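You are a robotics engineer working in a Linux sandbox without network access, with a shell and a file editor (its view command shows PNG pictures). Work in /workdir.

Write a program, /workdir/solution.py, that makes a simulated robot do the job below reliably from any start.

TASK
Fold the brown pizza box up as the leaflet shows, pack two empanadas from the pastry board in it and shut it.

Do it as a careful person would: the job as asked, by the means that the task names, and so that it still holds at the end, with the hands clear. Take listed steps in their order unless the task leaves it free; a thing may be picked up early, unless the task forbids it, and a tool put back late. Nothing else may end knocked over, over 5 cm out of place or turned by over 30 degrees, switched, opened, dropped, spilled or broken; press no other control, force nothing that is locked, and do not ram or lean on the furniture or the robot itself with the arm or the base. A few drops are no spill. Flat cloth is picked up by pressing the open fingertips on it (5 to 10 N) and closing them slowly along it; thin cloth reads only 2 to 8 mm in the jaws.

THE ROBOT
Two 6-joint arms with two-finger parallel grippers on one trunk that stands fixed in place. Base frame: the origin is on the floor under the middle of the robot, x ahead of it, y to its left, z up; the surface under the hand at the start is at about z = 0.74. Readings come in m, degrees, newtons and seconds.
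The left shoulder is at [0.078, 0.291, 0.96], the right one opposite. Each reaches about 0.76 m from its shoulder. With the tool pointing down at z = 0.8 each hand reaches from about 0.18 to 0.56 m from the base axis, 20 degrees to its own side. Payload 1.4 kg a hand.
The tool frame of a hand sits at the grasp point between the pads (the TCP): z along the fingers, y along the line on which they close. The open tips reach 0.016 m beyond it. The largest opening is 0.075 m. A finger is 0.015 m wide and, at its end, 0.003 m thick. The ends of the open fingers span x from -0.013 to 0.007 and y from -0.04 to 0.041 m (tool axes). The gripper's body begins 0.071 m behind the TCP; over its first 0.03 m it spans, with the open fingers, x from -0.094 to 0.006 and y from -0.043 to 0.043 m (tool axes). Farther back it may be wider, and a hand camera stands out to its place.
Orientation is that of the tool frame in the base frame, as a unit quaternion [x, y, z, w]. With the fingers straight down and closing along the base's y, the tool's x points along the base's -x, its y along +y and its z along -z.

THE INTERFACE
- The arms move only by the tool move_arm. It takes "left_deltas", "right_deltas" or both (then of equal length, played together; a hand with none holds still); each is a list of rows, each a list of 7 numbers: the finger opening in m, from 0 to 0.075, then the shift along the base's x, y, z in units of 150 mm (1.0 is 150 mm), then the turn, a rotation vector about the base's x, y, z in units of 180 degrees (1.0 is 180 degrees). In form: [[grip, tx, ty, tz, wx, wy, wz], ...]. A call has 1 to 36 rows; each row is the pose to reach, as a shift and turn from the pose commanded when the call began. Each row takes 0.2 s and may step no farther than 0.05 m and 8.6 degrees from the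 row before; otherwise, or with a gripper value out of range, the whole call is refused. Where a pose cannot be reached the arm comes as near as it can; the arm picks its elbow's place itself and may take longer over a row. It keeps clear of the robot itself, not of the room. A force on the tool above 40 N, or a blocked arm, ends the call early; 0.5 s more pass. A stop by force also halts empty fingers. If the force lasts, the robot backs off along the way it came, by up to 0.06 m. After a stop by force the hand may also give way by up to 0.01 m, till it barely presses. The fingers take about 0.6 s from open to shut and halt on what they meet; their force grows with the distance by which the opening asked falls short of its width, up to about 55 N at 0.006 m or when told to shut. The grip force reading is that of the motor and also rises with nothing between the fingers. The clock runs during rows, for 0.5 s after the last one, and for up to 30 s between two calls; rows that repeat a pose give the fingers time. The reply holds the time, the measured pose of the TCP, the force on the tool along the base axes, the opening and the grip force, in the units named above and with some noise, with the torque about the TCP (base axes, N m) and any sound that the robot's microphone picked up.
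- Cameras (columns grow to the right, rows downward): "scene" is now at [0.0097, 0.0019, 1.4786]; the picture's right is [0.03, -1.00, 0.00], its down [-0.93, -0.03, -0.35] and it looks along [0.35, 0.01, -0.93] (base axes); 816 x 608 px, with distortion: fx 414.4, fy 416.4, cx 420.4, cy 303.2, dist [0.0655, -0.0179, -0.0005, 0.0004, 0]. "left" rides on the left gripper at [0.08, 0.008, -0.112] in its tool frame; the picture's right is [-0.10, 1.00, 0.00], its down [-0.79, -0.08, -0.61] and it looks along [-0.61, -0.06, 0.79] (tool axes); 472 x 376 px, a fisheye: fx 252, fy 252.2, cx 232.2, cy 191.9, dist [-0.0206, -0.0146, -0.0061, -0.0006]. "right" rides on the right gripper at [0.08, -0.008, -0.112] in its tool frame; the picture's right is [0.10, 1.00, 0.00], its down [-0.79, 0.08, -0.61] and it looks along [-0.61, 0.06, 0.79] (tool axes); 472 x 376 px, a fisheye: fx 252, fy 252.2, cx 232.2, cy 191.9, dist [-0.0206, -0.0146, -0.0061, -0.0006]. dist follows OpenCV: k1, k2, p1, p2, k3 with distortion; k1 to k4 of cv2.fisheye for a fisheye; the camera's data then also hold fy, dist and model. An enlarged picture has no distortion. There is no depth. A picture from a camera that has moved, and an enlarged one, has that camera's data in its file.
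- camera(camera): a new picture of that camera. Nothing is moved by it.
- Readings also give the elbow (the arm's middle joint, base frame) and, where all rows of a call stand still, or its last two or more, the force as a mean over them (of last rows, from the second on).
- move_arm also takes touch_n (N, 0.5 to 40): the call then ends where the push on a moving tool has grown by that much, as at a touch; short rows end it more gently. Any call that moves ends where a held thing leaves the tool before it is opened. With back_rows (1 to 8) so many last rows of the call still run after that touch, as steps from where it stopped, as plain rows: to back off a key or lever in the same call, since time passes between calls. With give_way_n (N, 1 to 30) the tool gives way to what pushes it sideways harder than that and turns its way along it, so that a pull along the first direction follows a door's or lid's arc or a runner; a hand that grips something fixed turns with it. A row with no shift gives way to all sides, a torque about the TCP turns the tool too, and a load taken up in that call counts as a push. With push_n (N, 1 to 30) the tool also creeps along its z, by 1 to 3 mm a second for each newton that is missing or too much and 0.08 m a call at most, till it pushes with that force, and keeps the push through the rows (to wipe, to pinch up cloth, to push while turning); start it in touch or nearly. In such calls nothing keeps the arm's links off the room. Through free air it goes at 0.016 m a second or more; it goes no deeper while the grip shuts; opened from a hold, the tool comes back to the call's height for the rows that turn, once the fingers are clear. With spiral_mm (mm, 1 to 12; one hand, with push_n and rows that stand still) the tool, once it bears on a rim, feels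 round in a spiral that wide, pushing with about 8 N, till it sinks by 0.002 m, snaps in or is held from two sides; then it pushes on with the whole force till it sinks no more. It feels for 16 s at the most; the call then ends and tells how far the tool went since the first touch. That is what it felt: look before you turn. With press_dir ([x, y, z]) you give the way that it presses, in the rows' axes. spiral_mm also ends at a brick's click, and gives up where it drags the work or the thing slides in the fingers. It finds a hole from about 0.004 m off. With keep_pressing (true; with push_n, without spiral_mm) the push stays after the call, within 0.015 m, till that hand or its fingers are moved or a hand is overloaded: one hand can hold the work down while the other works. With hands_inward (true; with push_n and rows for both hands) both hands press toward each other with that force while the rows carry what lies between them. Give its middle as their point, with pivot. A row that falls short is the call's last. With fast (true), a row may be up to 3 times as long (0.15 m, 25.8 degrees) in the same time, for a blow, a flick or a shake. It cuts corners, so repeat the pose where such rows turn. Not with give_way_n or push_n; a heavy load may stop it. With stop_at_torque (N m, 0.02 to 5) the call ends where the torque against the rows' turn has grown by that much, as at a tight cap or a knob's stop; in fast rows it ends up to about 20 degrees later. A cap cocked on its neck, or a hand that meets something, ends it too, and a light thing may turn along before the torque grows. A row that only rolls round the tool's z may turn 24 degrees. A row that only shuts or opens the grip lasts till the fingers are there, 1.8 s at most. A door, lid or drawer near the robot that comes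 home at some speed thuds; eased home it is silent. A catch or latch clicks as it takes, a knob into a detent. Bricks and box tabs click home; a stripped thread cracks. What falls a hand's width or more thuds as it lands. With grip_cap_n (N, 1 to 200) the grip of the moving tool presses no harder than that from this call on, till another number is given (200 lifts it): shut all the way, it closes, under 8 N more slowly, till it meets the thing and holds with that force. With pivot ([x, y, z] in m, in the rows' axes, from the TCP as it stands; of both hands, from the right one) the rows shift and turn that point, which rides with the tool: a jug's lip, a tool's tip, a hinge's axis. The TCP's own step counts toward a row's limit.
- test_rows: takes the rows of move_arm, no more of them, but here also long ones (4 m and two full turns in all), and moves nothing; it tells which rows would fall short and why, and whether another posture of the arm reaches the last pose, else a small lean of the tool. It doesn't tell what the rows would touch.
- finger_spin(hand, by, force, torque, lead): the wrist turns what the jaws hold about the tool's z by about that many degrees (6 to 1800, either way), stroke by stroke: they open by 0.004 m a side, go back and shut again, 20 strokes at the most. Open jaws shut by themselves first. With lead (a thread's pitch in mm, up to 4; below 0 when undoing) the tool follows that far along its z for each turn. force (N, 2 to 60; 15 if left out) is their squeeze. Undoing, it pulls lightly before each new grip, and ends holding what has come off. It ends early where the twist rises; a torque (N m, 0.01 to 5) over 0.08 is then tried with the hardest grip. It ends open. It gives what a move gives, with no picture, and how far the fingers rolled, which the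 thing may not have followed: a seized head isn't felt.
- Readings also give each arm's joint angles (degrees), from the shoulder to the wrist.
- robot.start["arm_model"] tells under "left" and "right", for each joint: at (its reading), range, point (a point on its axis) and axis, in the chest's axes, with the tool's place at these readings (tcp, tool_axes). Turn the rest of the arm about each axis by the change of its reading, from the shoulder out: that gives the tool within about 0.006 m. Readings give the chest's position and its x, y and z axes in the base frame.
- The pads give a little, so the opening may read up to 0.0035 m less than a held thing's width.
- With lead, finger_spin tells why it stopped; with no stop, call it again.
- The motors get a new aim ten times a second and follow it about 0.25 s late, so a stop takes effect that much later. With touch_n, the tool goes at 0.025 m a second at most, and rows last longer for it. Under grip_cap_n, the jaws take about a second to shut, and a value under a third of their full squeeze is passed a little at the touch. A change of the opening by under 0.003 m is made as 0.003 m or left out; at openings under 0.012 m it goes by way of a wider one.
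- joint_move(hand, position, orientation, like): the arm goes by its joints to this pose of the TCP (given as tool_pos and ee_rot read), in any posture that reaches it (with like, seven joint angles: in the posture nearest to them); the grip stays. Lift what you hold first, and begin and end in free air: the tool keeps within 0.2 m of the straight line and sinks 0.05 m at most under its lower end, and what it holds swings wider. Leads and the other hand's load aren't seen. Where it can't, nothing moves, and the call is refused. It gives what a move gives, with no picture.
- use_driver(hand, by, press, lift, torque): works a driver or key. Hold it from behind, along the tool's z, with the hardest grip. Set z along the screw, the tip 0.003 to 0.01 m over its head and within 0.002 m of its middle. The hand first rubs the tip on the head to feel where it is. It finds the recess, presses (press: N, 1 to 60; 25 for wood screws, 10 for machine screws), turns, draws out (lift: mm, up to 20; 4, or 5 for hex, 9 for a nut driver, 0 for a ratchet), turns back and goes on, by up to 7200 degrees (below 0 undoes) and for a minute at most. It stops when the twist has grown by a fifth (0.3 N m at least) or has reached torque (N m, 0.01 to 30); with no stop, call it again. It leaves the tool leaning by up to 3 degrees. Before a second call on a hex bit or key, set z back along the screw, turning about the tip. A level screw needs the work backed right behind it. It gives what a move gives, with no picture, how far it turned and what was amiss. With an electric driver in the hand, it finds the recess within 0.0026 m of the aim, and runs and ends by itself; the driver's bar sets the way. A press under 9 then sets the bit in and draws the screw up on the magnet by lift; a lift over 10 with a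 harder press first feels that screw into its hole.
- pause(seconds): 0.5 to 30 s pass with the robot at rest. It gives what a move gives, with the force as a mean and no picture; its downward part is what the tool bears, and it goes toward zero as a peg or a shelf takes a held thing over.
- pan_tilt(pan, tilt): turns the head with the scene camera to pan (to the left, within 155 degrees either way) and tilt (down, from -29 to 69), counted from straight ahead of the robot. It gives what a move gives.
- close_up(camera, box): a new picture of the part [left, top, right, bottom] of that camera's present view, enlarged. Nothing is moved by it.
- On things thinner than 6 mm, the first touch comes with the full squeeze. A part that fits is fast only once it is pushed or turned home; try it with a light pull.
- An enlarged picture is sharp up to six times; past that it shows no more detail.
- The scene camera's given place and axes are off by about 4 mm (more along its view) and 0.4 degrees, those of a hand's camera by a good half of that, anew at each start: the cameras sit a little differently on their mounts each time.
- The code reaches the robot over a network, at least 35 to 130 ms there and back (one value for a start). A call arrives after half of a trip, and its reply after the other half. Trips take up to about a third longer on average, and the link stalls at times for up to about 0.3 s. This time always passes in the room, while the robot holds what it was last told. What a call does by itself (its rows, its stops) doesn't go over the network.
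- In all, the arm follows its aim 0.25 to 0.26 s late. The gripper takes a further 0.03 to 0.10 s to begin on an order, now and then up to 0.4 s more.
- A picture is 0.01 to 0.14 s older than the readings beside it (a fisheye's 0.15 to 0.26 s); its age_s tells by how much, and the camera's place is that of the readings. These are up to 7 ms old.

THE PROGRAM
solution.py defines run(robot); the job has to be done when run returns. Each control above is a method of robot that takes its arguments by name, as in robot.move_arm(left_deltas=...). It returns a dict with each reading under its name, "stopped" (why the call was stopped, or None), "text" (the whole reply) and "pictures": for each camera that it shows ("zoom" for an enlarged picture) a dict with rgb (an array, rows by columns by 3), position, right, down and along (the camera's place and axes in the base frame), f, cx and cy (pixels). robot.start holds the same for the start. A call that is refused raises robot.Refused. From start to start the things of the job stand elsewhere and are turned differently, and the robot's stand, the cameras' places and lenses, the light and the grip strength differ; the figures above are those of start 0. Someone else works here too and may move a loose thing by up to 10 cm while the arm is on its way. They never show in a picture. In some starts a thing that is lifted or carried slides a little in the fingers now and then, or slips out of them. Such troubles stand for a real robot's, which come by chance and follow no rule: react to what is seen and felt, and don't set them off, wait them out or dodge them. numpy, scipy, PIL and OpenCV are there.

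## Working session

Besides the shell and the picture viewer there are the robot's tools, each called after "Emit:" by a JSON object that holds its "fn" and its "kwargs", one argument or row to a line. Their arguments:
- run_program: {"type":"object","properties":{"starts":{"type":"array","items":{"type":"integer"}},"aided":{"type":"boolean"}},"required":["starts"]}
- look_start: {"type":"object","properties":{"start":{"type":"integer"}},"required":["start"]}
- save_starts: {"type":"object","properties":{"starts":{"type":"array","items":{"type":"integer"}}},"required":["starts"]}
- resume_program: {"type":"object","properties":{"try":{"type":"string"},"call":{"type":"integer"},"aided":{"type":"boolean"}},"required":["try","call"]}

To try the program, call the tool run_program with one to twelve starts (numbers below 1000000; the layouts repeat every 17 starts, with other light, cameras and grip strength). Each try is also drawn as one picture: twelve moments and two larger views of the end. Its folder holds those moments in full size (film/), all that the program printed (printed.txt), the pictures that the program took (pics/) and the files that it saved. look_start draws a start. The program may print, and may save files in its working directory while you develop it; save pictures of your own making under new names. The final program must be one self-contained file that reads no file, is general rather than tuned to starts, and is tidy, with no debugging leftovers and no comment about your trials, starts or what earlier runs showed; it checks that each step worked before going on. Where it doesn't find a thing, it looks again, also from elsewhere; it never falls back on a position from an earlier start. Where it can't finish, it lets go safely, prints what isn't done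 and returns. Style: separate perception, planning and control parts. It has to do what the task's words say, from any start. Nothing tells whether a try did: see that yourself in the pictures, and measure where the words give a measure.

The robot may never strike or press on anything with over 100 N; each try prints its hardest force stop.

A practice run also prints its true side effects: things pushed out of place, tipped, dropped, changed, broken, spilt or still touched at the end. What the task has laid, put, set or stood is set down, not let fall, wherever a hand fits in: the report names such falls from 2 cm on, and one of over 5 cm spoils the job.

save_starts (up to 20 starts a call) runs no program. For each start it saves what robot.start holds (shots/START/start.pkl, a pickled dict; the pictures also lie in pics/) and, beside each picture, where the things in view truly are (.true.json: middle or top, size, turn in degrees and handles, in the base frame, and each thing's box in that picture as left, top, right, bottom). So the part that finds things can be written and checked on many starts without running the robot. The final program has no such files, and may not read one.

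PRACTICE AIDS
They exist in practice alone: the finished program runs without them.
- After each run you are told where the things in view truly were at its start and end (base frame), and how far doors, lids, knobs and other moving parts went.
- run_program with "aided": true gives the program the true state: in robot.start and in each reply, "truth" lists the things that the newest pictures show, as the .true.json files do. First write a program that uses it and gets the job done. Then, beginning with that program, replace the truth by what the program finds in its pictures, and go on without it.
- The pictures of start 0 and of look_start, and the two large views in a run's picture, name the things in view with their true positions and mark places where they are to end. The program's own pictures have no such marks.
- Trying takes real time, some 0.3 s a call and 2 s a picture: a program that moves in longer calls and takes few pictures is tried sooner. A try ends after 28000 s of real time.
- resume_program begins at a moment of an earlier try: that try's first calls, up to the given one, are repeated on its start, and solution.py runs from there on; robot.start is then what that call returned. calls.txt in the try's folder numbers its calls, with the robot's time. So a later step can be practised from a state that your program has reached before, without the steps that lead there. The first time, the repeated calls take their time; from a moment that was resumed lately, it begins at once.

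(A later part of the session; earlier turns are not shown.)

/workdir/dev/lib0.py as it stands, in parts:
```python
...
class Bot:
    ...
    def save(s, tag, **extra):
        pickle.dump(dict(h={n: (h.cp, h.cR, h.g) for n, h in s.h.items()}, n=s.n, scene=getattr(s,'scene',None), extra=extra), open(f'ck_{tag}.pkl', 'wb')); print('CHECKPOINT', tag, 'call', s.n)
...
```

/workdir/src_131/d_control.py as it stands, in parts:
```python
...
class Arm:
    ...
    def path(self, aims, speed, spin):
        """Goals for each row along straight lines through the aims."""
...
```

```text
truly, at the start (base frame, m): brown pizza box middle [0.465, 0.065, 0.741], turned -13.0 degrees; empanada middle [0.547, -0.222, 0.769], turned -75.0 degrees; brown pizza box inside top [0.466, 0.067, 0.743], turned -13.0 degrees; empanada middle [0.639, -0.206, 0.769], turned -87.0 degrees; brown pizza box inner wall middle [0.432, -0.079, 0.741], turned to 0.0 degrees (shut 90.0, open 0.0); brown pizza box left lid wing middle [0.418, 0.275, 0.741], turned to 0.0 degrees (shut 90.0, open 0.0); brown pizza box wall top middle [0.438, -0.055, 0.741], turned to -0.0 degrees (shut 90.0, open 0.0); brown pizza box lid flap middle [0.529, 0.338, 0.741], turned to 0.0 degrees (shut 90.0, open 0.0); new sieve middle [0.51, -0.46, 0.786], turned -90.0 degrees; brown pizza box left front ear middle [0.342, -0.009, 0.741], turned to -0.0 degrees (shut 90.0, open 0.0); brown pizza box front wall middle [0.443, -0.031, 0.741], turned to -0.0 degrees (shut 90.0, open 0.0); ring nut middle [0.41, -0.49, 0.75], turned 180.0 degrees; pastry board middle [0.593, -0.214, 0.747], turned -80.0 degrees; brown pizza box lid middle [0.509, 0.252, 0.741], turned to 0.0 degrees (shut 90.0, open 0.0); rusty sieve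 middle [0.62, -0.38, 0.786], turned -90.0 degrees; brown pizza box right front ear middle [0.543, -0.056, 0.741], turned to -0.0 degrees (shut 90.0, open 0.0)
truly, at the end (base frame, m): brown pizza box middle [0.437, 0.073, 0.741], turned 4.0 degrees; empanada middle [0.468, 0.076, 0.758], turned -86.0 degrees; brown pizza box inside top [0.437, 0.075, 0.743], turned 4.0 degrees; empanada middle [0.4, 0.06, 0.758], turned -82.0 degrees; ring nut middle [0.41, -0.49, 0.75], turned 180.0 degrees; new sieve middle [0.51, -0.46, 0.786], turned -90.0 degrees; brown pizza box left lid wing middle [0.356, 0.134, 0.841], turned to 89.8 degrees (shut 90.0, open 0.0); brown pizza box lid flap middle [0.434, 0.134, 0.928], turned to -19.2 degrees (shut 90.0, open 0.0); brown pizza box lid middle [0.432, 0.155, 0.843], turned to 57.0 degrees (shut 90.0, open 0.0); brown pizza box left back ear middle [0.376, 0.142, 0.762], turned to 90.4 degrees (shut 90.0, open 0.0); brown pizza box back wall middle [0.432, 0.163, 0.758], turned to 50.7 degrees (shut 90.0, open 0.0); brown pizza box right lid wing middle [0.51, 0.143, 0.841], turned to 90.0 degrees (shut 90.0, open 0.0); rusty sieve middle [0.62, -0.38, 0.786], turned -90.0 degrees; brown pizza box right back ear middle [0.489, 0.15, 0.762], turned to 88.1 degrees (shut 90.0, open 0.0); brown pizza box left side middle [0.357, 0.068, 0.763], turned to 91.8 degrees (shut 90.0, open 0.0)
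truly, parts that move: brown pizza box inner wall turns from 90 (shut) to 0 (open) degrees: 0 at the start, -0.2 to 110.1 on the way, 96.7 at the end; brown pizza box left lid wing turns from 90 (shut) to 0 (open) degrees: 0 at the start, 0 to 172 on the way, 89.8 at the end; brown pizza box wall top turns from 90 (shut) to 0 (open) degrees: -0 at the start, -0.1 to 97.4 on the way, 82.2 at the end; brown pizza box lid flap turns from 90 (shut) to 0 (open) degrees: 0 at the start, -61.4 to 84.7 on the way, -19.2 at the end; brown pizza box left front ear turns from 90 (shut) to 0 (open) degrees: -0 at the start, -74.8 to 168.9 on the way, 89.6 at the end; brown pizza box front wall turns from 90 (shut) to 0 (open) degrees: -0 at the start, -0.1 to 91.6 on the way, 89.4 at the end; brown pizza box lid turns from 90 (shut) to 0 (open) degrees: 0 at the start, -1 to 95.1 on the way, 57 at the end; brown pizza box right front ear turns from 90 (shut) to 0 (open) degrees: -0 at the start, -27.7 to 169.8 on the way, 89.5 at the end
Gave up: could not shut the lid. Not done: shut the lid.

start 244: the program ran to its end; ended at 1325 s after 1016 calls; force stops 0; side effects: none; picture: runs/137_start244/film.png
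truly, at the start (base frame, m): brown pizza box middle [0.473, 0.114, 0.741], turned -34.0 degrees; empanada middle [0.475, -0.25, 0.769], turned 164.0 degrees; brown pizza box inside top [0.474, 0.116, 0.743], turned -34.0 degrees; empanada middle [0.49, -0.158, 0.769], turned 176.0 degrees; brown pizza box left front ear middle [0.331, 0.089, 0.741], turned to -0.0 degrees (shut 90.0, open 0.0); ring nut middle [0.41, -0.49, 0.75], turned 180.0 degrees; brown pizza box left side middle [0.387, 0.172, 0.741], turned to 0.0 degrees (shut 90.0, open 0.0); brown pizza box front wall middle [0.418, 0.033, 0.741], turned to -0.0 degrees (shut 90.0, open 0.0); brown pizza box wall top middle [0.404, 0.012, 0.741], turned to -0.0 degrees (shut 90.0, open 0.0); brown pizza box inner wall middle [0.39, -0.008, 0.741], turned to 0.0 degrees (shut 90.0, open 0.0); new sieve middle [0.51, -0.46, 0.786], turned -90.0 degrees; brown pizza box left back ear middle [0.442, 0.253, 0.741], turned to 0.0 degrees (shut 90.0, open 0.0); brown pizza box back wall middle [0.527, 0.196, 0.741], turned to -0.0 degrees (shut 90.0, open 0.0); brown pizza box right front ear middle [0.502, -0.026, 0.741], turned to -0.0 degrees (shut 90.0, open 0.0); brown pizza box right side middle [0.558, 0.057, 0.741], turned to 0.0 degrees (shut 90.0, open 0.0); brown pizza box left lid wing middle [0.504, 0.327, 0.741], turned to 0.0 degrees (shut 90.0, open 0.0)
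truly, at the end (base frame, m): brown pizza box middle [0.435, 0.058, 0.741], turned -7.0 degrees; brown pizza box inside top [0.435, 0.06, 0.743], turned -7.0 degrees; ring nut middle [0.41, -0.49, 0.75], turned 180.0 degrees; new sieve middle [0.51, -0.46, 0.786], turned -90.0 degrees; brown pizza box left back ear middle [0.388, 0.138, 0.763], turned to 89.3 degrees (shut 90.0, open 0.0); pastry board middle [0.483, -0.204, 0.747], turned 171.0 degrees; rusty sieve middle [0.62, -0.38, 0.786], turned -90.0 degrees; brown pizza box back wall middle [0.445, 0.135, 0.763], turned to 87.2 degrees (shut 90.0, open 0.0); brown pizza box left lid wing middle [0.359, 0.073, 0.765], turned to 89.6 degrees (shut 90.0, open 0.0); brown pizza box left side middle [0.354, 0.068, 0.763], turned to 89.8 degrees (shut 90.0, open 0.0)
truly, parts that move: brown pizza box left front ear turns from 90 (shut) to 0 (open) degrees: -0 at the start, -73.7 to 168.5 on the way, 89.5 at the end; brown pizza box left side turns from 90 (shut) to 0 (open) degrees: 0 at the start, 0 to 159.7 on the way, 89.8 at the end; brown pizza box front wall turns from 90 (shut) to 0 (open) degrees: -0 at the start, -0 to 91 on the way, 89.4 at the end; brown pizza box wall top turns from 90 (shut) to 0 (open) degrees: -0 at the start, -0.1 to 97.8 on the way, 83.3 at the end; brown pizza box inner wall turns from 90 (shut) to 0 (open) degrees: 0 at the start, 0 to 109.1 on the way, 95.6 at the end; brown pizza box left back ear turns from 90 (shut) to 0 (open) degrees: 0 at the start, -73.7 to 172 on the way, 89.3 at the end; brown pizza box back wall turns from 90 (shut) to 0 (open) degrees: -0 at the start, -0.3 to 90.6 on the way, 87.2 at the end; brown pizza box right front ear turns from 90 (shut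) to 0 (open) degrees: -0 at the start, -42.4 to 172 on the way, 89.5 at the end

start 245: the program ran to its end; ended at 1307 s after 1046 calls; force stops 0; side effects: none; picture: runs/137_start245/film.png
truly, at the start (base frame, m): brown pizza box middle [0.488, 0.172, 0.741], turned 32.0 degrees; empanada middle [0.46, -0.153, 0.769], turned 113.0 degrees; brown pizza box inside top [0.488, 0.173, 0.743], turned 32.0 degrees; empanada middle [0.371, -0.18, 0.769], turned 101.0 degrees; ring nut middle [0.36, -0.54, 0.75], turned 180.0 degrees; new sieve middle [0.46, -0.51, 0.786], turned -90.0 degrees; brown pizza box left back ear middle [0.35, 0.201, 0.741], turned to 0.0 degrees (shut 90.0, open 0.0); brown pizza box left lid wing middle [0.307, 0.288, 0.741], turned to 0.0 degrees (shut 90.0, open 0.0); brown pizza box left side middle [0.401, 0.117, 0.741], turned to 0.0 degrees (shut 90.0, open 0.0); brown pizza box back wall middle [0.437, 0.255, 0.741], turned to -0.0 degrees (shut 90.0, open 0.0); brown pizza box lid middle [0.388, 0.334, 0.741], turned to 0.0 degrees (shut 90.0, open 0.0); rusty sieve middle [0.57, -0.43, 0.786], turned -90.0 degrees; brown pizza box left front ear middle [0.453, 0.032, 0.741], turned to -0.0 degrees (shut 90.0, open 0.0); brown pizza box lid flap middle [0.342, 0.41, 0.741], turned to 0.0 degrees (shut 90.0, open 0.0); pastry board middle [0.416, -0.167, 0.747], turned 108.0 degrees; brown pizza box right lid wing middle [0.466, 0.386, 0.741], turned to 0.0 degrees (shut 90.0, open 0.0)
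truly, at the end (base frame, m): brown pizza box middle [0.397, 0.092, 0.741], turned -8.0 degrees; brown pizza box inside top [0.397, 0.093, 0.743], turned -8.0 degrees; ring nut middle [0.36, -0.54, 0.75], turned 180.0 degrees; new sieve middle [0.46, -0.51, 0.786], turned -90.0 degrees; brown pizza box left back ear middle [0.351, 0.173, 0.763], turned to 89.3 degrees (shut 90.0, open 0.0); rusty sieve middle [0.57, -0.43, 0.786], turned -90.0 degrees; brown pizza box back wall middle [0.409, 0.169, 0.763], turned to 87.0 degrees (shut 90.0, open 0.0); pastry board middle [0.416, -0.166, 0.747], turned 108.0 degrees; brown pizza box left lid wing middle [0.322, 0.107, 0.769], turned to 90.9 degrees (shut 90.0, open 0.0); brown pizza box left side middle [0.316, 0.104, 0.763], turned to 89.6 degrees (shut 90.0, open 0.0); brown pizza box right back ear middle [0.465, 0.156, 0.763], turned to 89.3 degrees (shut 90.0, open 0.0); brown pizza box lid middle [0.398, 0.099, 0.785], turned to 92.2 degrees (shut 90.0, open 0.0)
truly, parts that move: brown pizza box left back ear turns from 90 (shut) to 0 (open) degrees: 0 at the start, -71.6 to 172 on the way, 89.3 at the end; brown pizza box left lid wing turns from 90 (shut) to 0 (open) degrees: 0 at the start, 0 to 172 on the way, 90.9 at the end; brown pizza box left side turns from 90 (shut) to 0 (open) degrees: 0 at the start, 0 to 159.2 on the way, 89.6 at the end; brown pizza box back wall turns from 90 (shut) to 0 (open) degrees: -0 at the start, -0.7 to 90.6 on the way, 87 at the end; brown pizza box lid turns from 90 (shut) to 0 (open) degrees: 0 at the start, -1.7 to 92.7 on the way, 92.2 at the end; brown pizza box left front ear turns from 90 (shut) to 0 (open) degrees: -0 at the start, -71.6 to 172 on the way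, 89.6 at the end; brown pizza box lid flap turns from 90 (shut) to 0 (open) degrees: 0 at the start, 0 to 132.2 on the way, 87.1 at the end; brown pizza box right lid wing turns from 90 (shut) to 0 (open) degrees: 0 at the start, 0 to 172 on the way, 92.7 at the end
```

```bash
cd /workdir && cp solution.py solution_137_final.py && rm -rf src_137 && cp -r src src_137 && cmp solution.py runs/137_start234/solution.py && echo same && wc -l solution.py && ls runs | tail -15 && ls runs/137_start243 && cat runs/137_start243/printed.txt
```

```text
same
2908 solution.py
134_start225
135_start225
136_start225
137_start234
137_start235
137_start236
137_start237
137_start238
137_start239
137_start240
137_start241
137_start242
137_start243
137_start244
137_start245
calls.txt
film
film.png
pics
printed.txt
solution.py
Gave up: could not shut the lid. Not done: shut the lid.
```

View /workdir/runs/137_start243/film.png

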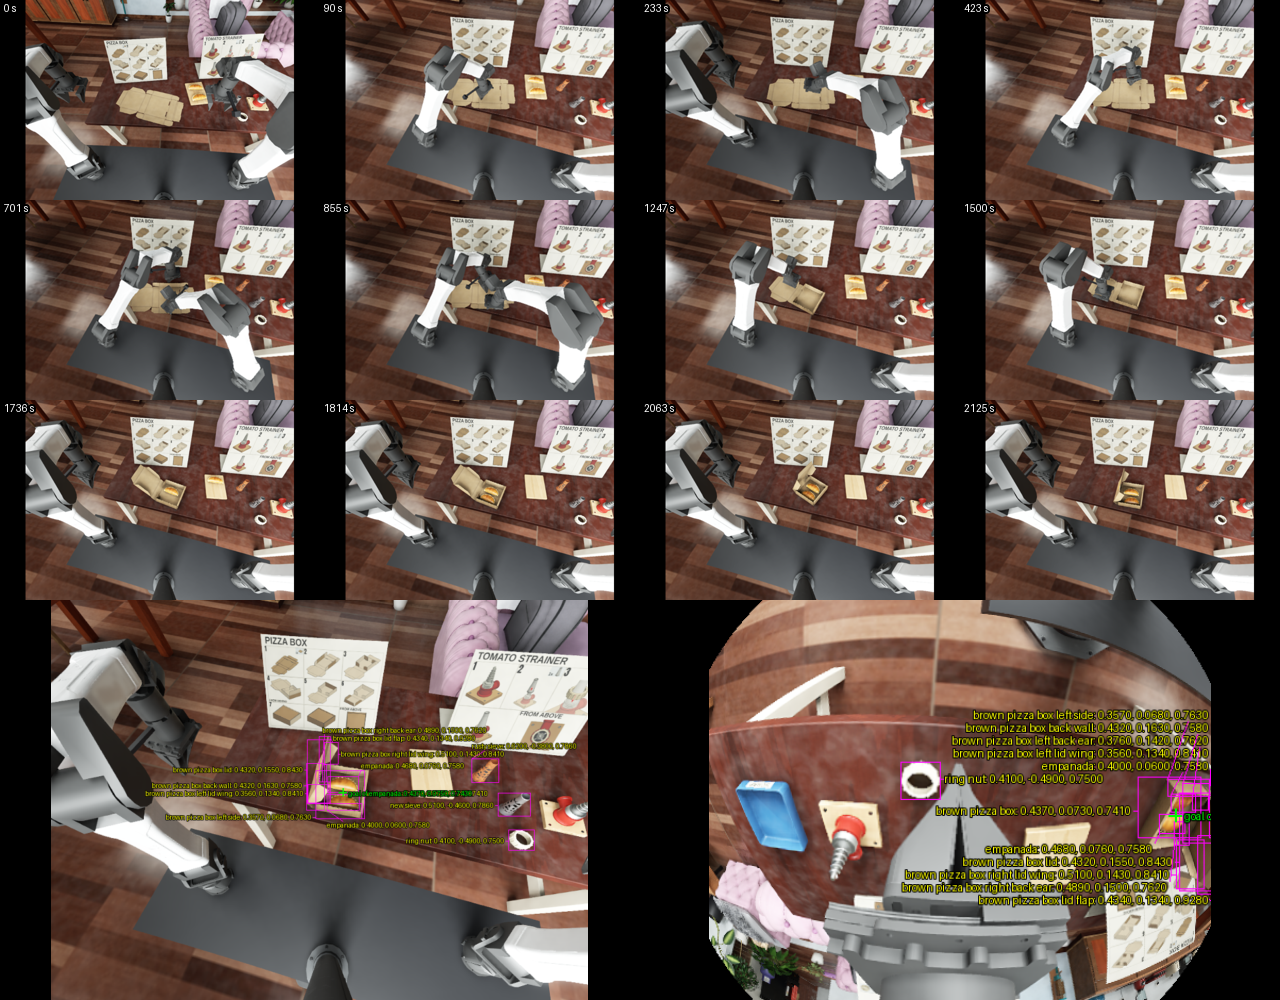

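View /workdir/runs/137_start245/film.png

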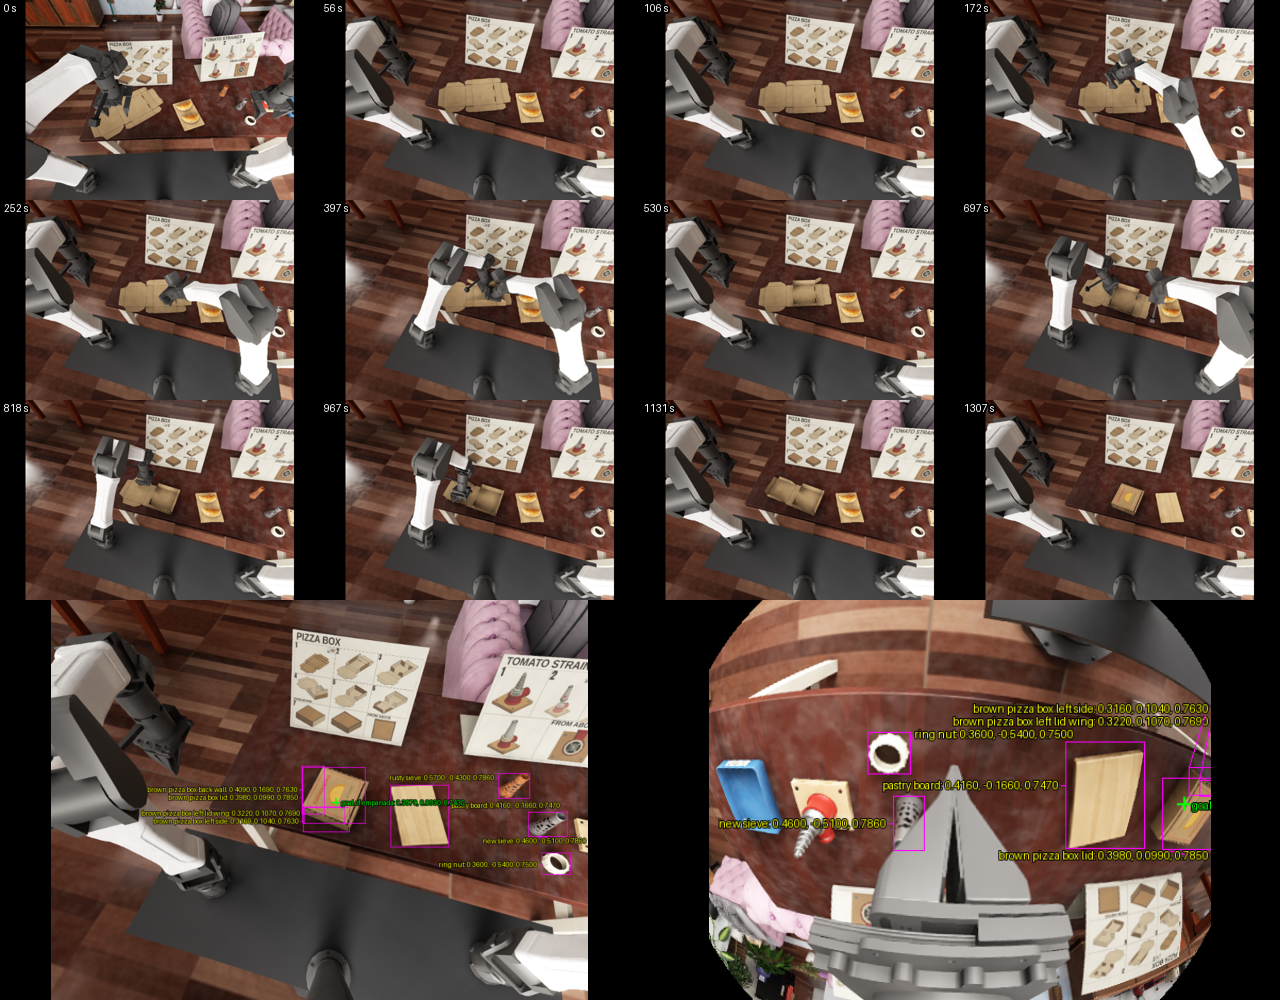

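```bash
cd /workdir && wc -l runs/137_start243/calls.txt && ls runs/137_start243/pics | wc -l && ls runs/137_start243/film && grep -n "class \|^def " src/g_job.py src/e_strokes.py
```

```text
1610 runs/137_start243/calls.txt
376
00_0s.png
01_90s.png
02_233s.png
03_423s.png
04_701s.png
05_855s.png
06_1247s.png
07_1500s.png
08_1736s.png
09_1814s.png
10_2063s.png
11_2125s.png
src/g_job.py:7:class Step:
src/g_job.py:58:def pinches(kind, box, panel, asides, hands=HANDS, leans=(0, 10, -8, 20)):
src/g_job.py:66:class RaiseSide(Step):
src/g_job.py:94:class FoldEar(Step):
src/g_job.py:120:class StraightenSide(Step):
src/g_job.py:138:class CloseFront(Step):
src/g_job.py:168:class SquareEar(FoldEar):
src/g_job.py:184:class BendWing(Step):
src/g_job.py:206:class BendFlap(BendWing):
src/g_job.py:235:class CreaseBackWall(Step):
src/g_job.py:250:class Pack(Step):
src/g_job.py:336:class ShutLid(Step):
src/g_job.py:376:def make_steps():
src/g_job.py:384:class Job:
src/g_job.py:613:def run(robot):
src/e_strokes.py:7:def leaning(lean):
src/e_strokes.py:12:class Stroke:
src/e_strokes.py:69:class Peer(Stroke):
src/e_strokes.py:76:class Hold(Stroke):
src/e_strokes.py:92:class Drag(Stroke):
src/e_strokes.py:151:class Tow(Stroke):
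src/e_strokes.py:169:class FlapStroke(Stroke):
src/e_strokes.py:192:class Pinch(FlapStroke):
src/e_strokes.py:222:class FirstLift(Pinch):
src/e_strokes.py:259:class Curl(Pinch):
src/e_strokes.py:316:class Sweep(FlapStroke):
src/e_strokes.py:394:class EarFold(Stroke):
src/e_strokes.py:427:class Straighten(FlapStroke):
src/e_strokes.py:443:class FrontWall(Stroke):
src/e_strokes.py:584:class RaiseLid(Stroke):
src/e_strokes.py:619:class SetWing(RaiseLid):
src/e_strokes.py:633:class Carrying(Stroke):
src/e_strokes.py:644:class Place(Carrying):
src/e_strokes.py:664:class Fetch(Carrying):
src/e_strokes.py:714:class Rake(Fetch):
src/e_strokes.py:733:class LidPush(Stroke):
src/e_strokes.py:789:class Tuck(Stroke):
```

```bash
cd /workdir && cat > /tmp/ends.py <<'EOF'
import glob,os
from PIL import Image, ImageDraw
ims=[]
for s in range(234,246):
    f=sorted(glob.glob(f'runs/137_start{s}/film/*.png'))[-1]
    im=Image.open(f).convert('RGB').crop((270,150,660,400)).resize((468,300),Image.LANCZOS)
    ImageDraw.Draw(im).text((4,4),f'{s} {os.path.basename(f)}',fill=(255,255,0))
    ims.append(im)
W=Image.new('RGB',(468*3,300*4))
for i,im in enumerate(ims): W.paste(im,((i%3)*468,(i//3)*300))
W.save('pics/ends137.png')
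EOF
python3 /tmp/ends.py; sed -n 200,383p src/g_job.py; sed -n 733,900p src/e_strokes.py
```

```text
        """Seen from the head, the far wing looks flatter than it is."""
        super().review(job, stroke)
        if self.panel == "far wing" and job.box.angles[self.panel] < 25:
            job.box = job.box.folded({self.panel: 1.25 * job.box.angles[self.panel]})


class BendFlap(BendWing):
    """The flap is left springy: pressing on the front wall from inside, it is what keeps the lid shut."""

    enough, asides = 41, (0, -15)

    def outcomes(self, box):
        """One stroke bends the flap only so far."""
        angle = box.angles["flap"]
        likely = np.clip(1.5 * angle + 4, 18, 90)
        ranges = {"flap": (max(angle - 8, 0), likely + 6)}
        return [Outcome({}, ranges), Outcome({"flap": likely}, ranges)]

    def measure(self, job):
        """Seen from the head, the flap looks alike at two angles; seen from its outer side, it does not."""
        if any(job.peer("left", 160, (0, v, 85), (0, 15)) for v in (300, 265, 230)):
            outcomes = [Outcome({"flap": a}, {"flap": (max(a - 12, 0), a + 12)}) for a in range(0, 81, 20)]
            job.box = job.box.folded({"flap": job.glance("left", outcomes).angles["flap"]})

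    def choose(self, job):
        if self.upset:
            with suppress(Setback):
                self.measure(job)
        return super().choose(job)

    def review(self, job, stroke):
        super().review(job, stroke)
        self.measure(job)


class CreaseBackWall(Step):
    what, headroom = "crease the back wall", 190
    result, watch = {"back wall": 34}, {"back wall": (0, 70), "lid": (0, 50)}

    def done(self, job):
        return job.box.angles["back wall"] >= 20

    def teams(self, box):
        lifts = [RaiseLid("left", box, camera, lean, cost + (side == "far"), side=side) for side, sign in SIDES.items()
                 for camera, lean, cost in stances((90,), (-1.5 * sign,), (0, 7))]
        holds = [Hold("right", box, *stance, spot=spot, force=15) for spot in ((0, -18), (18, -15))
                 for stance in stances((180, 215), (0, -15), (-25, -35))]
        return [(lifts, holds)]


class Pack(Step):
    """The first empanada goes to the box's far half, and the second one beside it."""

    what, tries = "pack two empanadas", 14
    GRASPS = tuple(itertools.product((24, 14, 32, 4), (0, -6, 6)))
    loose, inside = (), ()      # the empanadas that are still to be moved, and those in the box with their u

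    def done(self, job):
        return sum(bool(np.all(np.abs(job.box.local([*e.middle, 0])[:2]) < (58, 30))) for e in job.empanadas) >= 2

    def teams(self, box, grasps=((24, 0), (32, 0))):
        def places(empanada):
            u = -32 if any(u > 0 for e, u in self.inside if e is not empanada) else 32
            return [Place("right", box, camera, grasp, i / 2 + abs(grasp[0] - 24) / 15 + abs(grasp[1]) / 5, spot=(u, 5))
                    for i, camera in enumerate((270, 90)) for grasp in grasps]

        fetches = [Fetch("right", box, camera, place.grasp, empanada=e, place=place,
                         cost=place.cost + 7 * i + abs(wrap(box.yaw + place.camera - camera)) / 150)
                   for i, e in enumerate(self.loose) for camera in (e.yaw + 180, e.yaw) for place in places(e)]
        return [(fetches or places(None),)]

    def choose(self, job):
        """An empanada that lies in the box but in the way of a second one is put right first."""
        box = job.box
        if len(job.empanadas) < 2:
            job.search_empanadas()
        self.inside = [(e, box.local([*e.middle, 0])[0]) for e in job.empanadas if box.holds(e.middle)]
        settled = [e for e, u in self.inside if 18 < abs(u) < 58 and abs(box.local([*e.middle, 0])[1]) < 30
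                   and abs(wrap(2 * (e.yaw - box.yaw - 90))) < 40]
        shoulder = job.bot.arms["right"].chain.base[:2]
        self.loose = sorted((e for e in job.empanadas if e not in settled),
                            key=lambda e: (not box.holds(e.middle), norm(e.middle - shoulder)))
        if not self.loose:
            raise Setback("no empanada is seen")
        return self.plan(job)

    def plan(self, job, camera=None):
        """A fetch, preferably with the camera at about that bearing; else a stroke that brings an empanada nearer."""
        (fetches,), = self.teams(job.box, self.GRASPS)
        for fetch in fetches:
            fetch.cost += 1.5 * (camera is not None and abs(wrap(fetch.camera - camera)) > 45)
        return (job.planner.choose([(self.weigh(fetches),)])
                or job.planner.choose([(self.weigh(self.rakes(job, self.loose[0])),)]))

    @staticmethod
    def rakes(job, empanada):
        toward, table = job.bot.arms["right"].chain.base[:2] - empanada.middle, job.planner.surroundings
        ways = [way for way in (70, 50, 30) if norm(toward) > 430 + way
                and (way == 30 or table.on_board(empanada.middle + (way + 30) * toward / norm(toward)))]
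        return [Rake("right", job.box, np.degrees(atan2(toward[1], toward[0])), (lean, 0), i + lean / 10,
                     empanada=empanada, way=way) for i, way in enumerate(ways) for lean in (18, 26, 33, 39, 45)]

    def approach(self, job, fetch):
        """Brings the hand over the empanada, and plans anew by what its camera sees there till two looks agree."""
        self.loose = [empanada] = [fetch.empanada]
        for _ in range(3):
            job.travel("right", fetch.hover())
            seen, camera = job.eyes.empanada_under("right", empanada), fetch.camera
            agrees = norm(seen.middle - empanada.middle) <= 26 and abs(wrap(2 * (seen.yaw - empanada.yaw))) <= 56
            empanada.middle, empanada.yaw = seen.middle, seen.yaw
            if agrees and isinstance(fetch, Rake):
                return fetch
            strokes = self.plan(job, camera)
            if not strokes:
                break
            self.chosen = (fetch,) = strokes
            note("strokes", strokes)
            if agrees and fetch.place and abs(wrap(fetch.camera - camera)) <= 45:
                return fetch
        raise Setback("the empanada cannot be taken as it lies")

    def perform(self, job, fetch):
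        fetch = self.approach(job, fetch)
        try:
            fetch.run(job.bot)
            if fetch.place:
                fetch.place.box = job.glance("right", loaded=True)
                fetch.place.run(job.bot)
        except Setback:
            if fetch.holds(job.bot):
                fetch.put_back(job.bot)
            raise
        job.park("right")
        job.look(whole=True)


class ShutLid(Step):
    what, tries, headroom = "shut the lid", 6, 210
    result, watch = {"back wall": 89, "lid": 91, "flap": 87}, {"back wall": (15, 93), "lid": (0, 95)}

    def outcomes(self, box):
        """The lid is open as it was, sprung back, lying on its flap, or shut."""
        wide = {"back wall": (15, 65), "lid": (0, 95)}
        return [Outcome({"flap": 50}, wide), Outcome({"back wall": 50, "lid": 45, "flap": 50}, wide),
                Outcome({"back wall": 85, "lid": 70, "flap": 50}, {"back wall": (65, 93), "lid": (55, 95)}),
                Outcome(self.result, {"back wall": (85, 93), "lid": (88, 95)}, credit=1000)]

    def done(self, job):
        return job.box.angles["back wall"] > 82 and job.box.swing > 176

    def teams(self, box):
        return [([LidPush("left", box, *stance) for stance in stances((180, 150, 210), (0, -12, 12), (32, 24, 40))],
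                 [Tuck("right", box, *stance) for stance in stances((180,), (0, -12, -24), (-15, -21))])]

    def choose(self, job):
        if isinstance(self.upset, WingCaught):
            for side, sign in SIDES.items():
                self.bend_in(job, side, sign)
        return super().choose(job)

    def bend_in(self, job, side, sign):
        nips = [SetWing("left", job.box, *stance, side=side) for stance in stances((90,), (-8 * sign,), (0, -10, 10))]
        for nip in job.planner.choose([(nips,)]) or ():
            job.bring(nip)
            nip.run(job.bot)
            job.park(height=self.headroom)
            job.look(self.outcomes(job.box))

    def perform(self, job, push, tuck):
        job.bring(tuck)
        tuck.run(job.bot)
        job.bring(push, tuck.box)
        push.run(job.bot, tuck)
        self.review(job, tuck)


def make_steps():
    return [RaiseSide("far"), RaiseSide("near"),
            *(FoldEar(side, end) for side in ("near", "far") for end in ("back", "front")),
            StraightenSide("far"), StraightenSide("near"), CloseFront(),
            SquareEar("far"), SquareEar("near"), BendWing("far wing"), BendWing("near wing"), BendFlap("flap"),
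            CreaseBackWall(), Pack(), ShutLid()]


class LidPush(Stroke):
    """The shut fingers lead the lid over by its edge, hold it ajar close to its crease, and press it home.

    Its `swing` is the lid's angle to the table: 0 flat open, 180 shut.
    """

    touches = ("lid", "flap")
    AJAR, NEAR, OVERLAP = 156, 55, 26

    def on(self, swing, along=None, force=(0, 0), rows=0, off=0, up=0):
        first = self.box.swing
        wall = np.interp(swing, (first, max(first + 20, 90)), (self.box.angles["back wall"], 90))
        lid, finger = np.array([cos_sin(swing), cos_sin(max(swing, 90 - self.lean[1]))])
        v, z = ((HALF_V, CARD / 2 + up) + WALL * np.array(cos_sin(wall)) + 3 * np.array(cos_sin(swing - 90))
                + (along * lid if along else LID_LENGTH * lid - self.OVERLAP * finger)
                + off * np.array(cos_sin(max(swing - 90, 0))))
        return self.at((0, v, z), force=(0, *force), rows=rows, folds={"back wall": wall, "lid": swing - wall})

    def holding(self, swing, press, against=0, rows=3):
        return self.on(swing, self.NEAR, (-0.5 - against, -press), rows)

    def keys(self):
        first = self.box.swing
        return [self.on(first, off=30, up=45), self.on(first, off=22), self.on(max(first, 90), force=(-1, 0)),
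                self.on(152, force=(-1, -2)), self.holding(self.AJAR, 3, 2), self.holding(180, 16, 2)]

    def run(self, bot, tuck):
        if self.box.swing < 168:
            self.lead_over(bot)
            tuck.push_in(bot, self, self.hold_ajar(bot))
        else:
            self.go(bot, self.holding(self.AJAR, 0, rows=0))
        self.go(bot, self.holding(178, 12, 1, 4), self.holding(180, 16, 2, 4), self.holding(180, 16, 2))
        self.go(bot, self.holding(180, 0, rows=4), self.holding(170, 0), self.on(170, self.NEAR, up=50))

    def lead_over(self, bot):
        first = self.box.swing
        self.go(bot, self.on(first, off=22))
        self.go(bot, *(self.on(swing, force=(-0.9, -np.interp(swing, (90, 125), (0, 1.3))), rows=2 + (swing > 90))
                       for swing in np.arange(first, 130, 12)), self.on(max(first, 130), force=(-0.9, -1.3), rows=2))
        for press in (1.3, 3, 5):
            self.go(bot, self.on(150, force=(-0.9, -press), rows=7))
            if self.where(bot)[2] < 118:
                return
        raise WingCaught("a wing is caught on a side")

    def hold_ajar(self, bot):
        """Returns the press that holds the lid there."""
        press, height = 1.5, WALL + 1.5 * CARD + self.NEAR * cos_sin(self.AJAR)[1]
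        self.go(bot, self.holding(self.AJAR, press, -1, 10))
        for _ in range(2):
            press = np.clip(press + 0.4 * (self.where(bot)[2] - height), -2, 5)
            self.go(bot, self.holding(self.AJAR, press))
        return press


class Tuck(Stroke):
    """The shut fingers stand before the box, so that it cannot slide; then they guide the lid's flap in."""

    touches = (*FrontWall.touches, "flap")

    def on(self, v, z, force=0, rows=0, back=0):
        return self.at((0, v, z), force=(0, force, 0), rows=rows, tilt=(0, -back))

    def hover(self):
        return self.on(-110, 85, back=15)

    def keys(self):
        return [*[self.on(-82, 32, back=15)] * 4, self.on(-58, 54, 4), self.on(-62, 64, 3.3)]

    def run(self, bot):
        self.go(bot, self.on(-98, 34, back=15), self.on(-82, 32, back=15))
        bot.settle(self.hand, 1)

    def push_in(self, bot, lid, press):
        def both(v, z, force, swing, press):
            bot.move({self.hand: [self.on(v + slid(), z, force, 4)],
                      lid.hand: [lid.holding(swing, press, 0.55 * force, 4)]})
            note_move(bot, self)
            note_move(bot, lid)

        def slid():
            return max(0, lid.where(bot)[1] - anchor)

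        anchor = lid.where(bot)[1]
        edge = self.box.folded({"back wall": 90, "lid": lid.AJAR - 90}).corners()["flap"][2]
        top = max(self.box.local(edge)[2] - 20, 54)
        self.go(bot, self.on(-94, 40, back=15), self.on(-97, top))
        bot.settle(self.hand, 1)
        note_tuck(self)
        for v, share, force in ((-80, 0.1, 0.8), (-68, 0.6, 2), (-58, 1, 3), (-58, 1, 4), (-58, 1, 5)):
            if force <= 3 or self.where(bot)[1] - slid() < -62:
                both(v, top + share * (54 - top), force, lid.AJAR, press + share)
        # The flap drags the fingers down. They are kept just inside the wall till its edge has passed, then drawn out.
        z = 54
        for height, force, swing, press in ((43, 3.3, 160, 3), (44, 3.3, 165, 5), (45, 3.3, 170, 8), (46, 3.3, 173, 11),
                                            (47, 3.3, 175, 13), (50, 4, 175, 13), (50, 5.5, 175, 13), (50, 7, 175, 13)):
            z = min(z + np.clip(height - self.where(bot)[2], -9, 6), 80)
            both(-62, z, force, swing, press)
            if swing >= 170 and self.where(bot)[2] > 50:
                break
        self.go(bot, self.on(-76, 72, rows=4), self.on(-110, 75))
```

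View /workdir/pics/ends137.png

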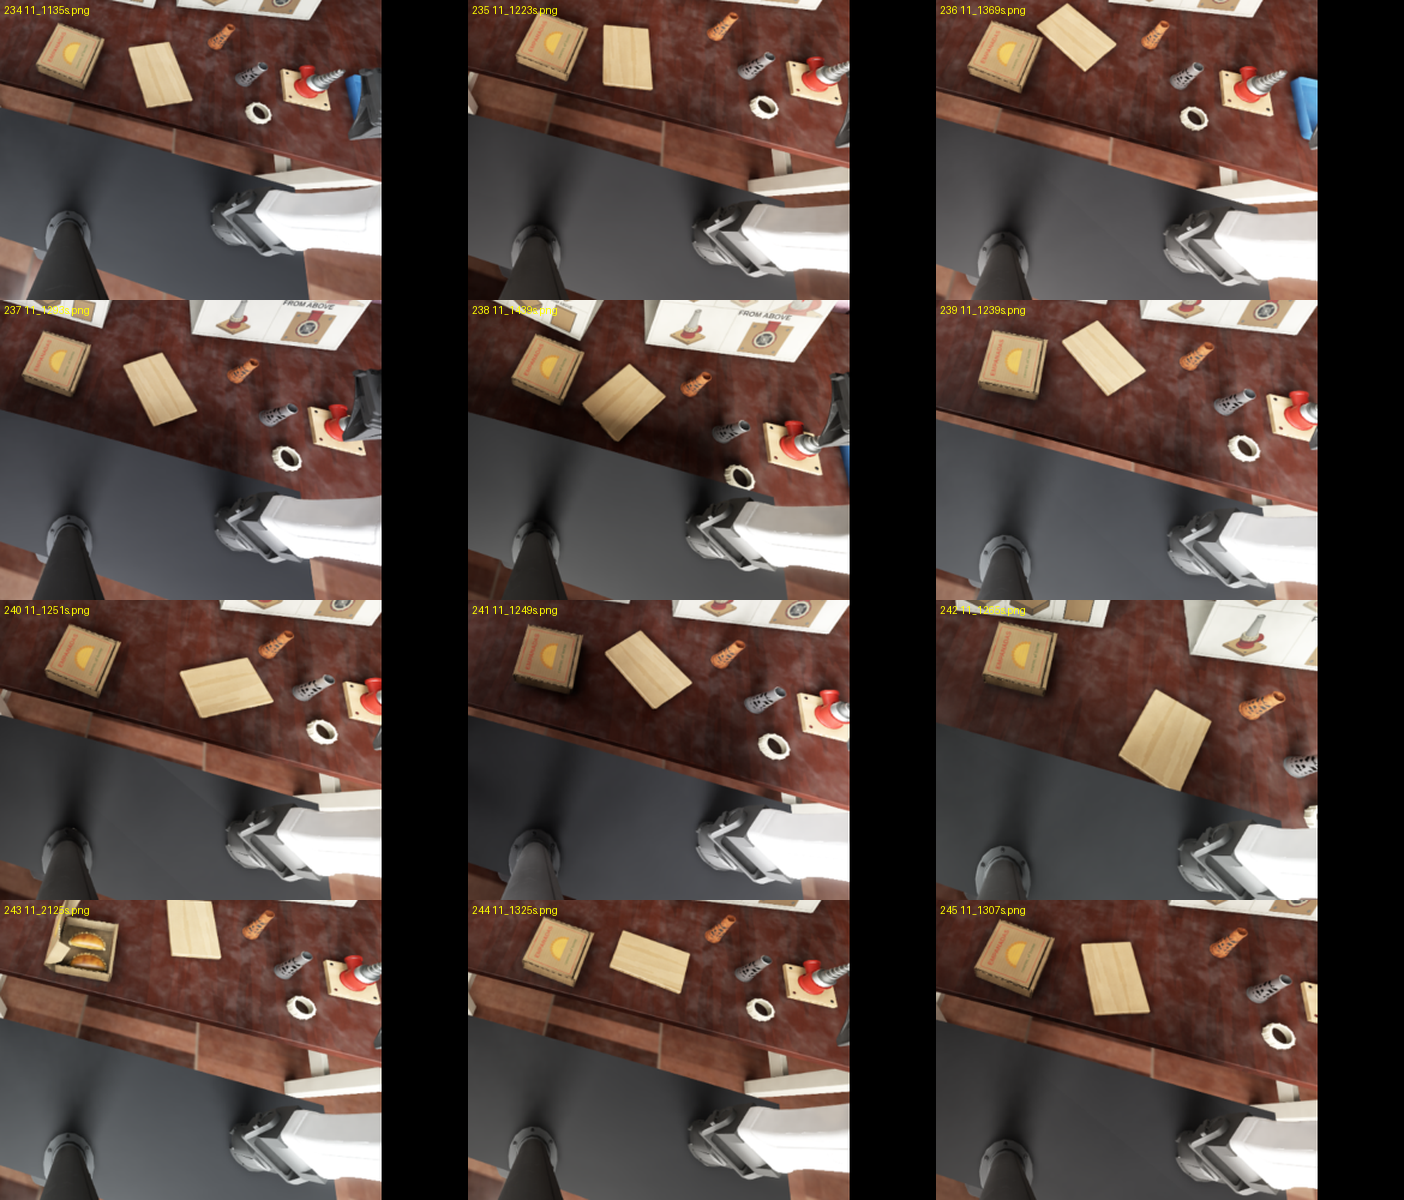

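```bash
cd /workdir && cat /tmp/sh.py; ls runs/137_start243/pics | grep png | tr '\n' ' '; echo; tail -3 runs/137_start243/calls.txt | cut -c1-250; grep -n -i "stop\|force" runs/137_start2*/calls.txt | cut -c1-220 | head -20
```

```text
import sys,glob,os
from PIL import Image, ImageDraw
import numpy as np
run,kind,lo,hi,cols,W=sys.argv[1],sys.argv[2],int(sys.argv[3]),int(sys.argv[4]),int(sys.argv[5]),int(sys.argv[6])
fs=sorted((f for k in kind.split(',') for f in glob.glob(f'/workdir/runs/{run}/pics/*_{k}.png') if lo<=int(os.path.basename(f).split('_')[0])<=hi),key=lambda f:int(os.path.basename(f).split('_')[0]))
H=int(W*0.78); S=Image.new('RGB',(W*cols,H*((len(fs)+cols-1)//cols)))
for i,f in enumerate(fs):
    a=np.array(Image.open(f).convert('RGB')).astype(float); g=min(2.5,max(1,235/np.percentile(a,99))); a=(255*np.clip(a*g/255,0,1)**0.85).astype('u1')
    im=Image.fromarray(a); k=min(W/im.width,H/im.height); im=im.resize((int(im.width*k),int(im.height*k)),Image.LANCZOS)
    ImageDraw.Draw(im).text((3,3),os.path.basename(f),fill='yellow'); S.paste(im,(i%cols*W,i//cols*H))
S.save('/workdir/pics/s.png'); print(len(fs),S.size)
000_left.png 000_right.png 000_scene.png 007_scene.png 008_zoom.png 009_zoom.png 010_scene.png 017_zoom.png 033_zoom.png 034_scene.png 039_left.png 045_left.png 051_left.png 057_left.png 060_left.png 066_left.png 072_left.png 076_zoom.png 079_left.png 088_left.png 1008_zoom.png 1011_left.png 101_right.png 1033_zoom.png 1036_left.png 1061_zoom.png 1064_left.png 106_right.png 1088_zoom.png 1089_zoom.png 1090_scene.png 1093_right.png 1104_zoom.png 1105_scene.png 1108_left.png 1125_zoom.png 1128_left.png 112_right.png 1145_zoom.png 1148_left.png 1168_zoom.png 1171_left.png 118_right.png 1190_zoom.png 1195_left.png 1198_left.png 1220_zoom.png 1225_left.png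 1228_left.png 123_right.png 1247_zoom.png 1252_left.png 1257_right.png 1262_left.png 1286_zoom.png 1289_right.png 129_right.png 1308_zoom.png 1309_scene.png 1312_right.png 1329_right.png 1346_zoom.png 1347_scene.png 134_right.png 1350_right.png 1361_zoom.png 1362_scene.png 1365_right.png 1376_zoom.png 1377_scene.png 1380_right.png 1401_right.png 140_zoom.png 1414_zoom.png 1415_scene.png 1418_right.png 144_right.png 1479_zoom.png 1480_scene.png 1483_right.png 152_right.png 1536_zoom.png 1539_right.png 1564_zoom.png 1565_scene.png 1568_right.png 1593_zoom.png 1594_scene.png 1597_right.png 1622_zoom.png 1623_scene.png 1624_zoom.png 1625_scene.png 1628_right.png 162_left.png 1639_zoom.png 1640_scene.png 1643_right.png 1668_zoom.png 1669_scene.png 183_zoom.png 187_left.png 208_zoom.png 212_right.png 217_left.png 242_zoom.png 243_scene.png 246_left.png 268_zoom.png 272_left.png 292_zoom.png 296_right.png 301_left.png 328_zoom.png 329_scene.png 332_left.png 352_zoom.png 355_left.png 377_zoom.png 381_right.png 386_left.png 416_zoom.png 419_left.png 439_zoom.png 442_left.png 464_zoom.png 468_right.png 473_left.png 497_zoom.png 498_scene.png 501_left.png 516_zoom.png 517_scene.png 520_left.png 541_zoom.png 545_right.png 550_left.png 596_zoom.png 597_zoom.png 598_scene.png 601_left.png 612_zoom.png 613_scene.png 614_zoom.png 615_scene.png 618_left.png 629_zoom.png 630_scene.png 631_zoom.png 632_scene.png 635_left.png 646_zoom.png 647_scene.png 648_zoom.png 649_scene.png 652_left.png 673_zoom.png 676_left.png 682_right.png 729_zoom.png 733_right.png 738_left.png 757_zoom.png 760_left.png 766_right.png 783_zoom.png 786_right.png 791_left.png 811_zoom.png 812_zoom.png 813_scene.png 816_left.png 827_zoom.png 828_scene.png 831_left.png 836_right.png 855_zoom.png 858_left.png 863_right.png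 875_zoom.png 878_right.png 899_zoom.png 902_left.png 907_right.png 959_zoom.png 962_left.png 984_zoom.png 987_left.png 
1608 2123.7 s move_arm
1609 2123.8 s close_up
1610 2124.8 s camera
```

```bash
cd /workdir && python3 /tmp/sh.py 137_start243 zoom,left,right 1168 1669 7 280
```

```text
40 (1960, 1308)
```

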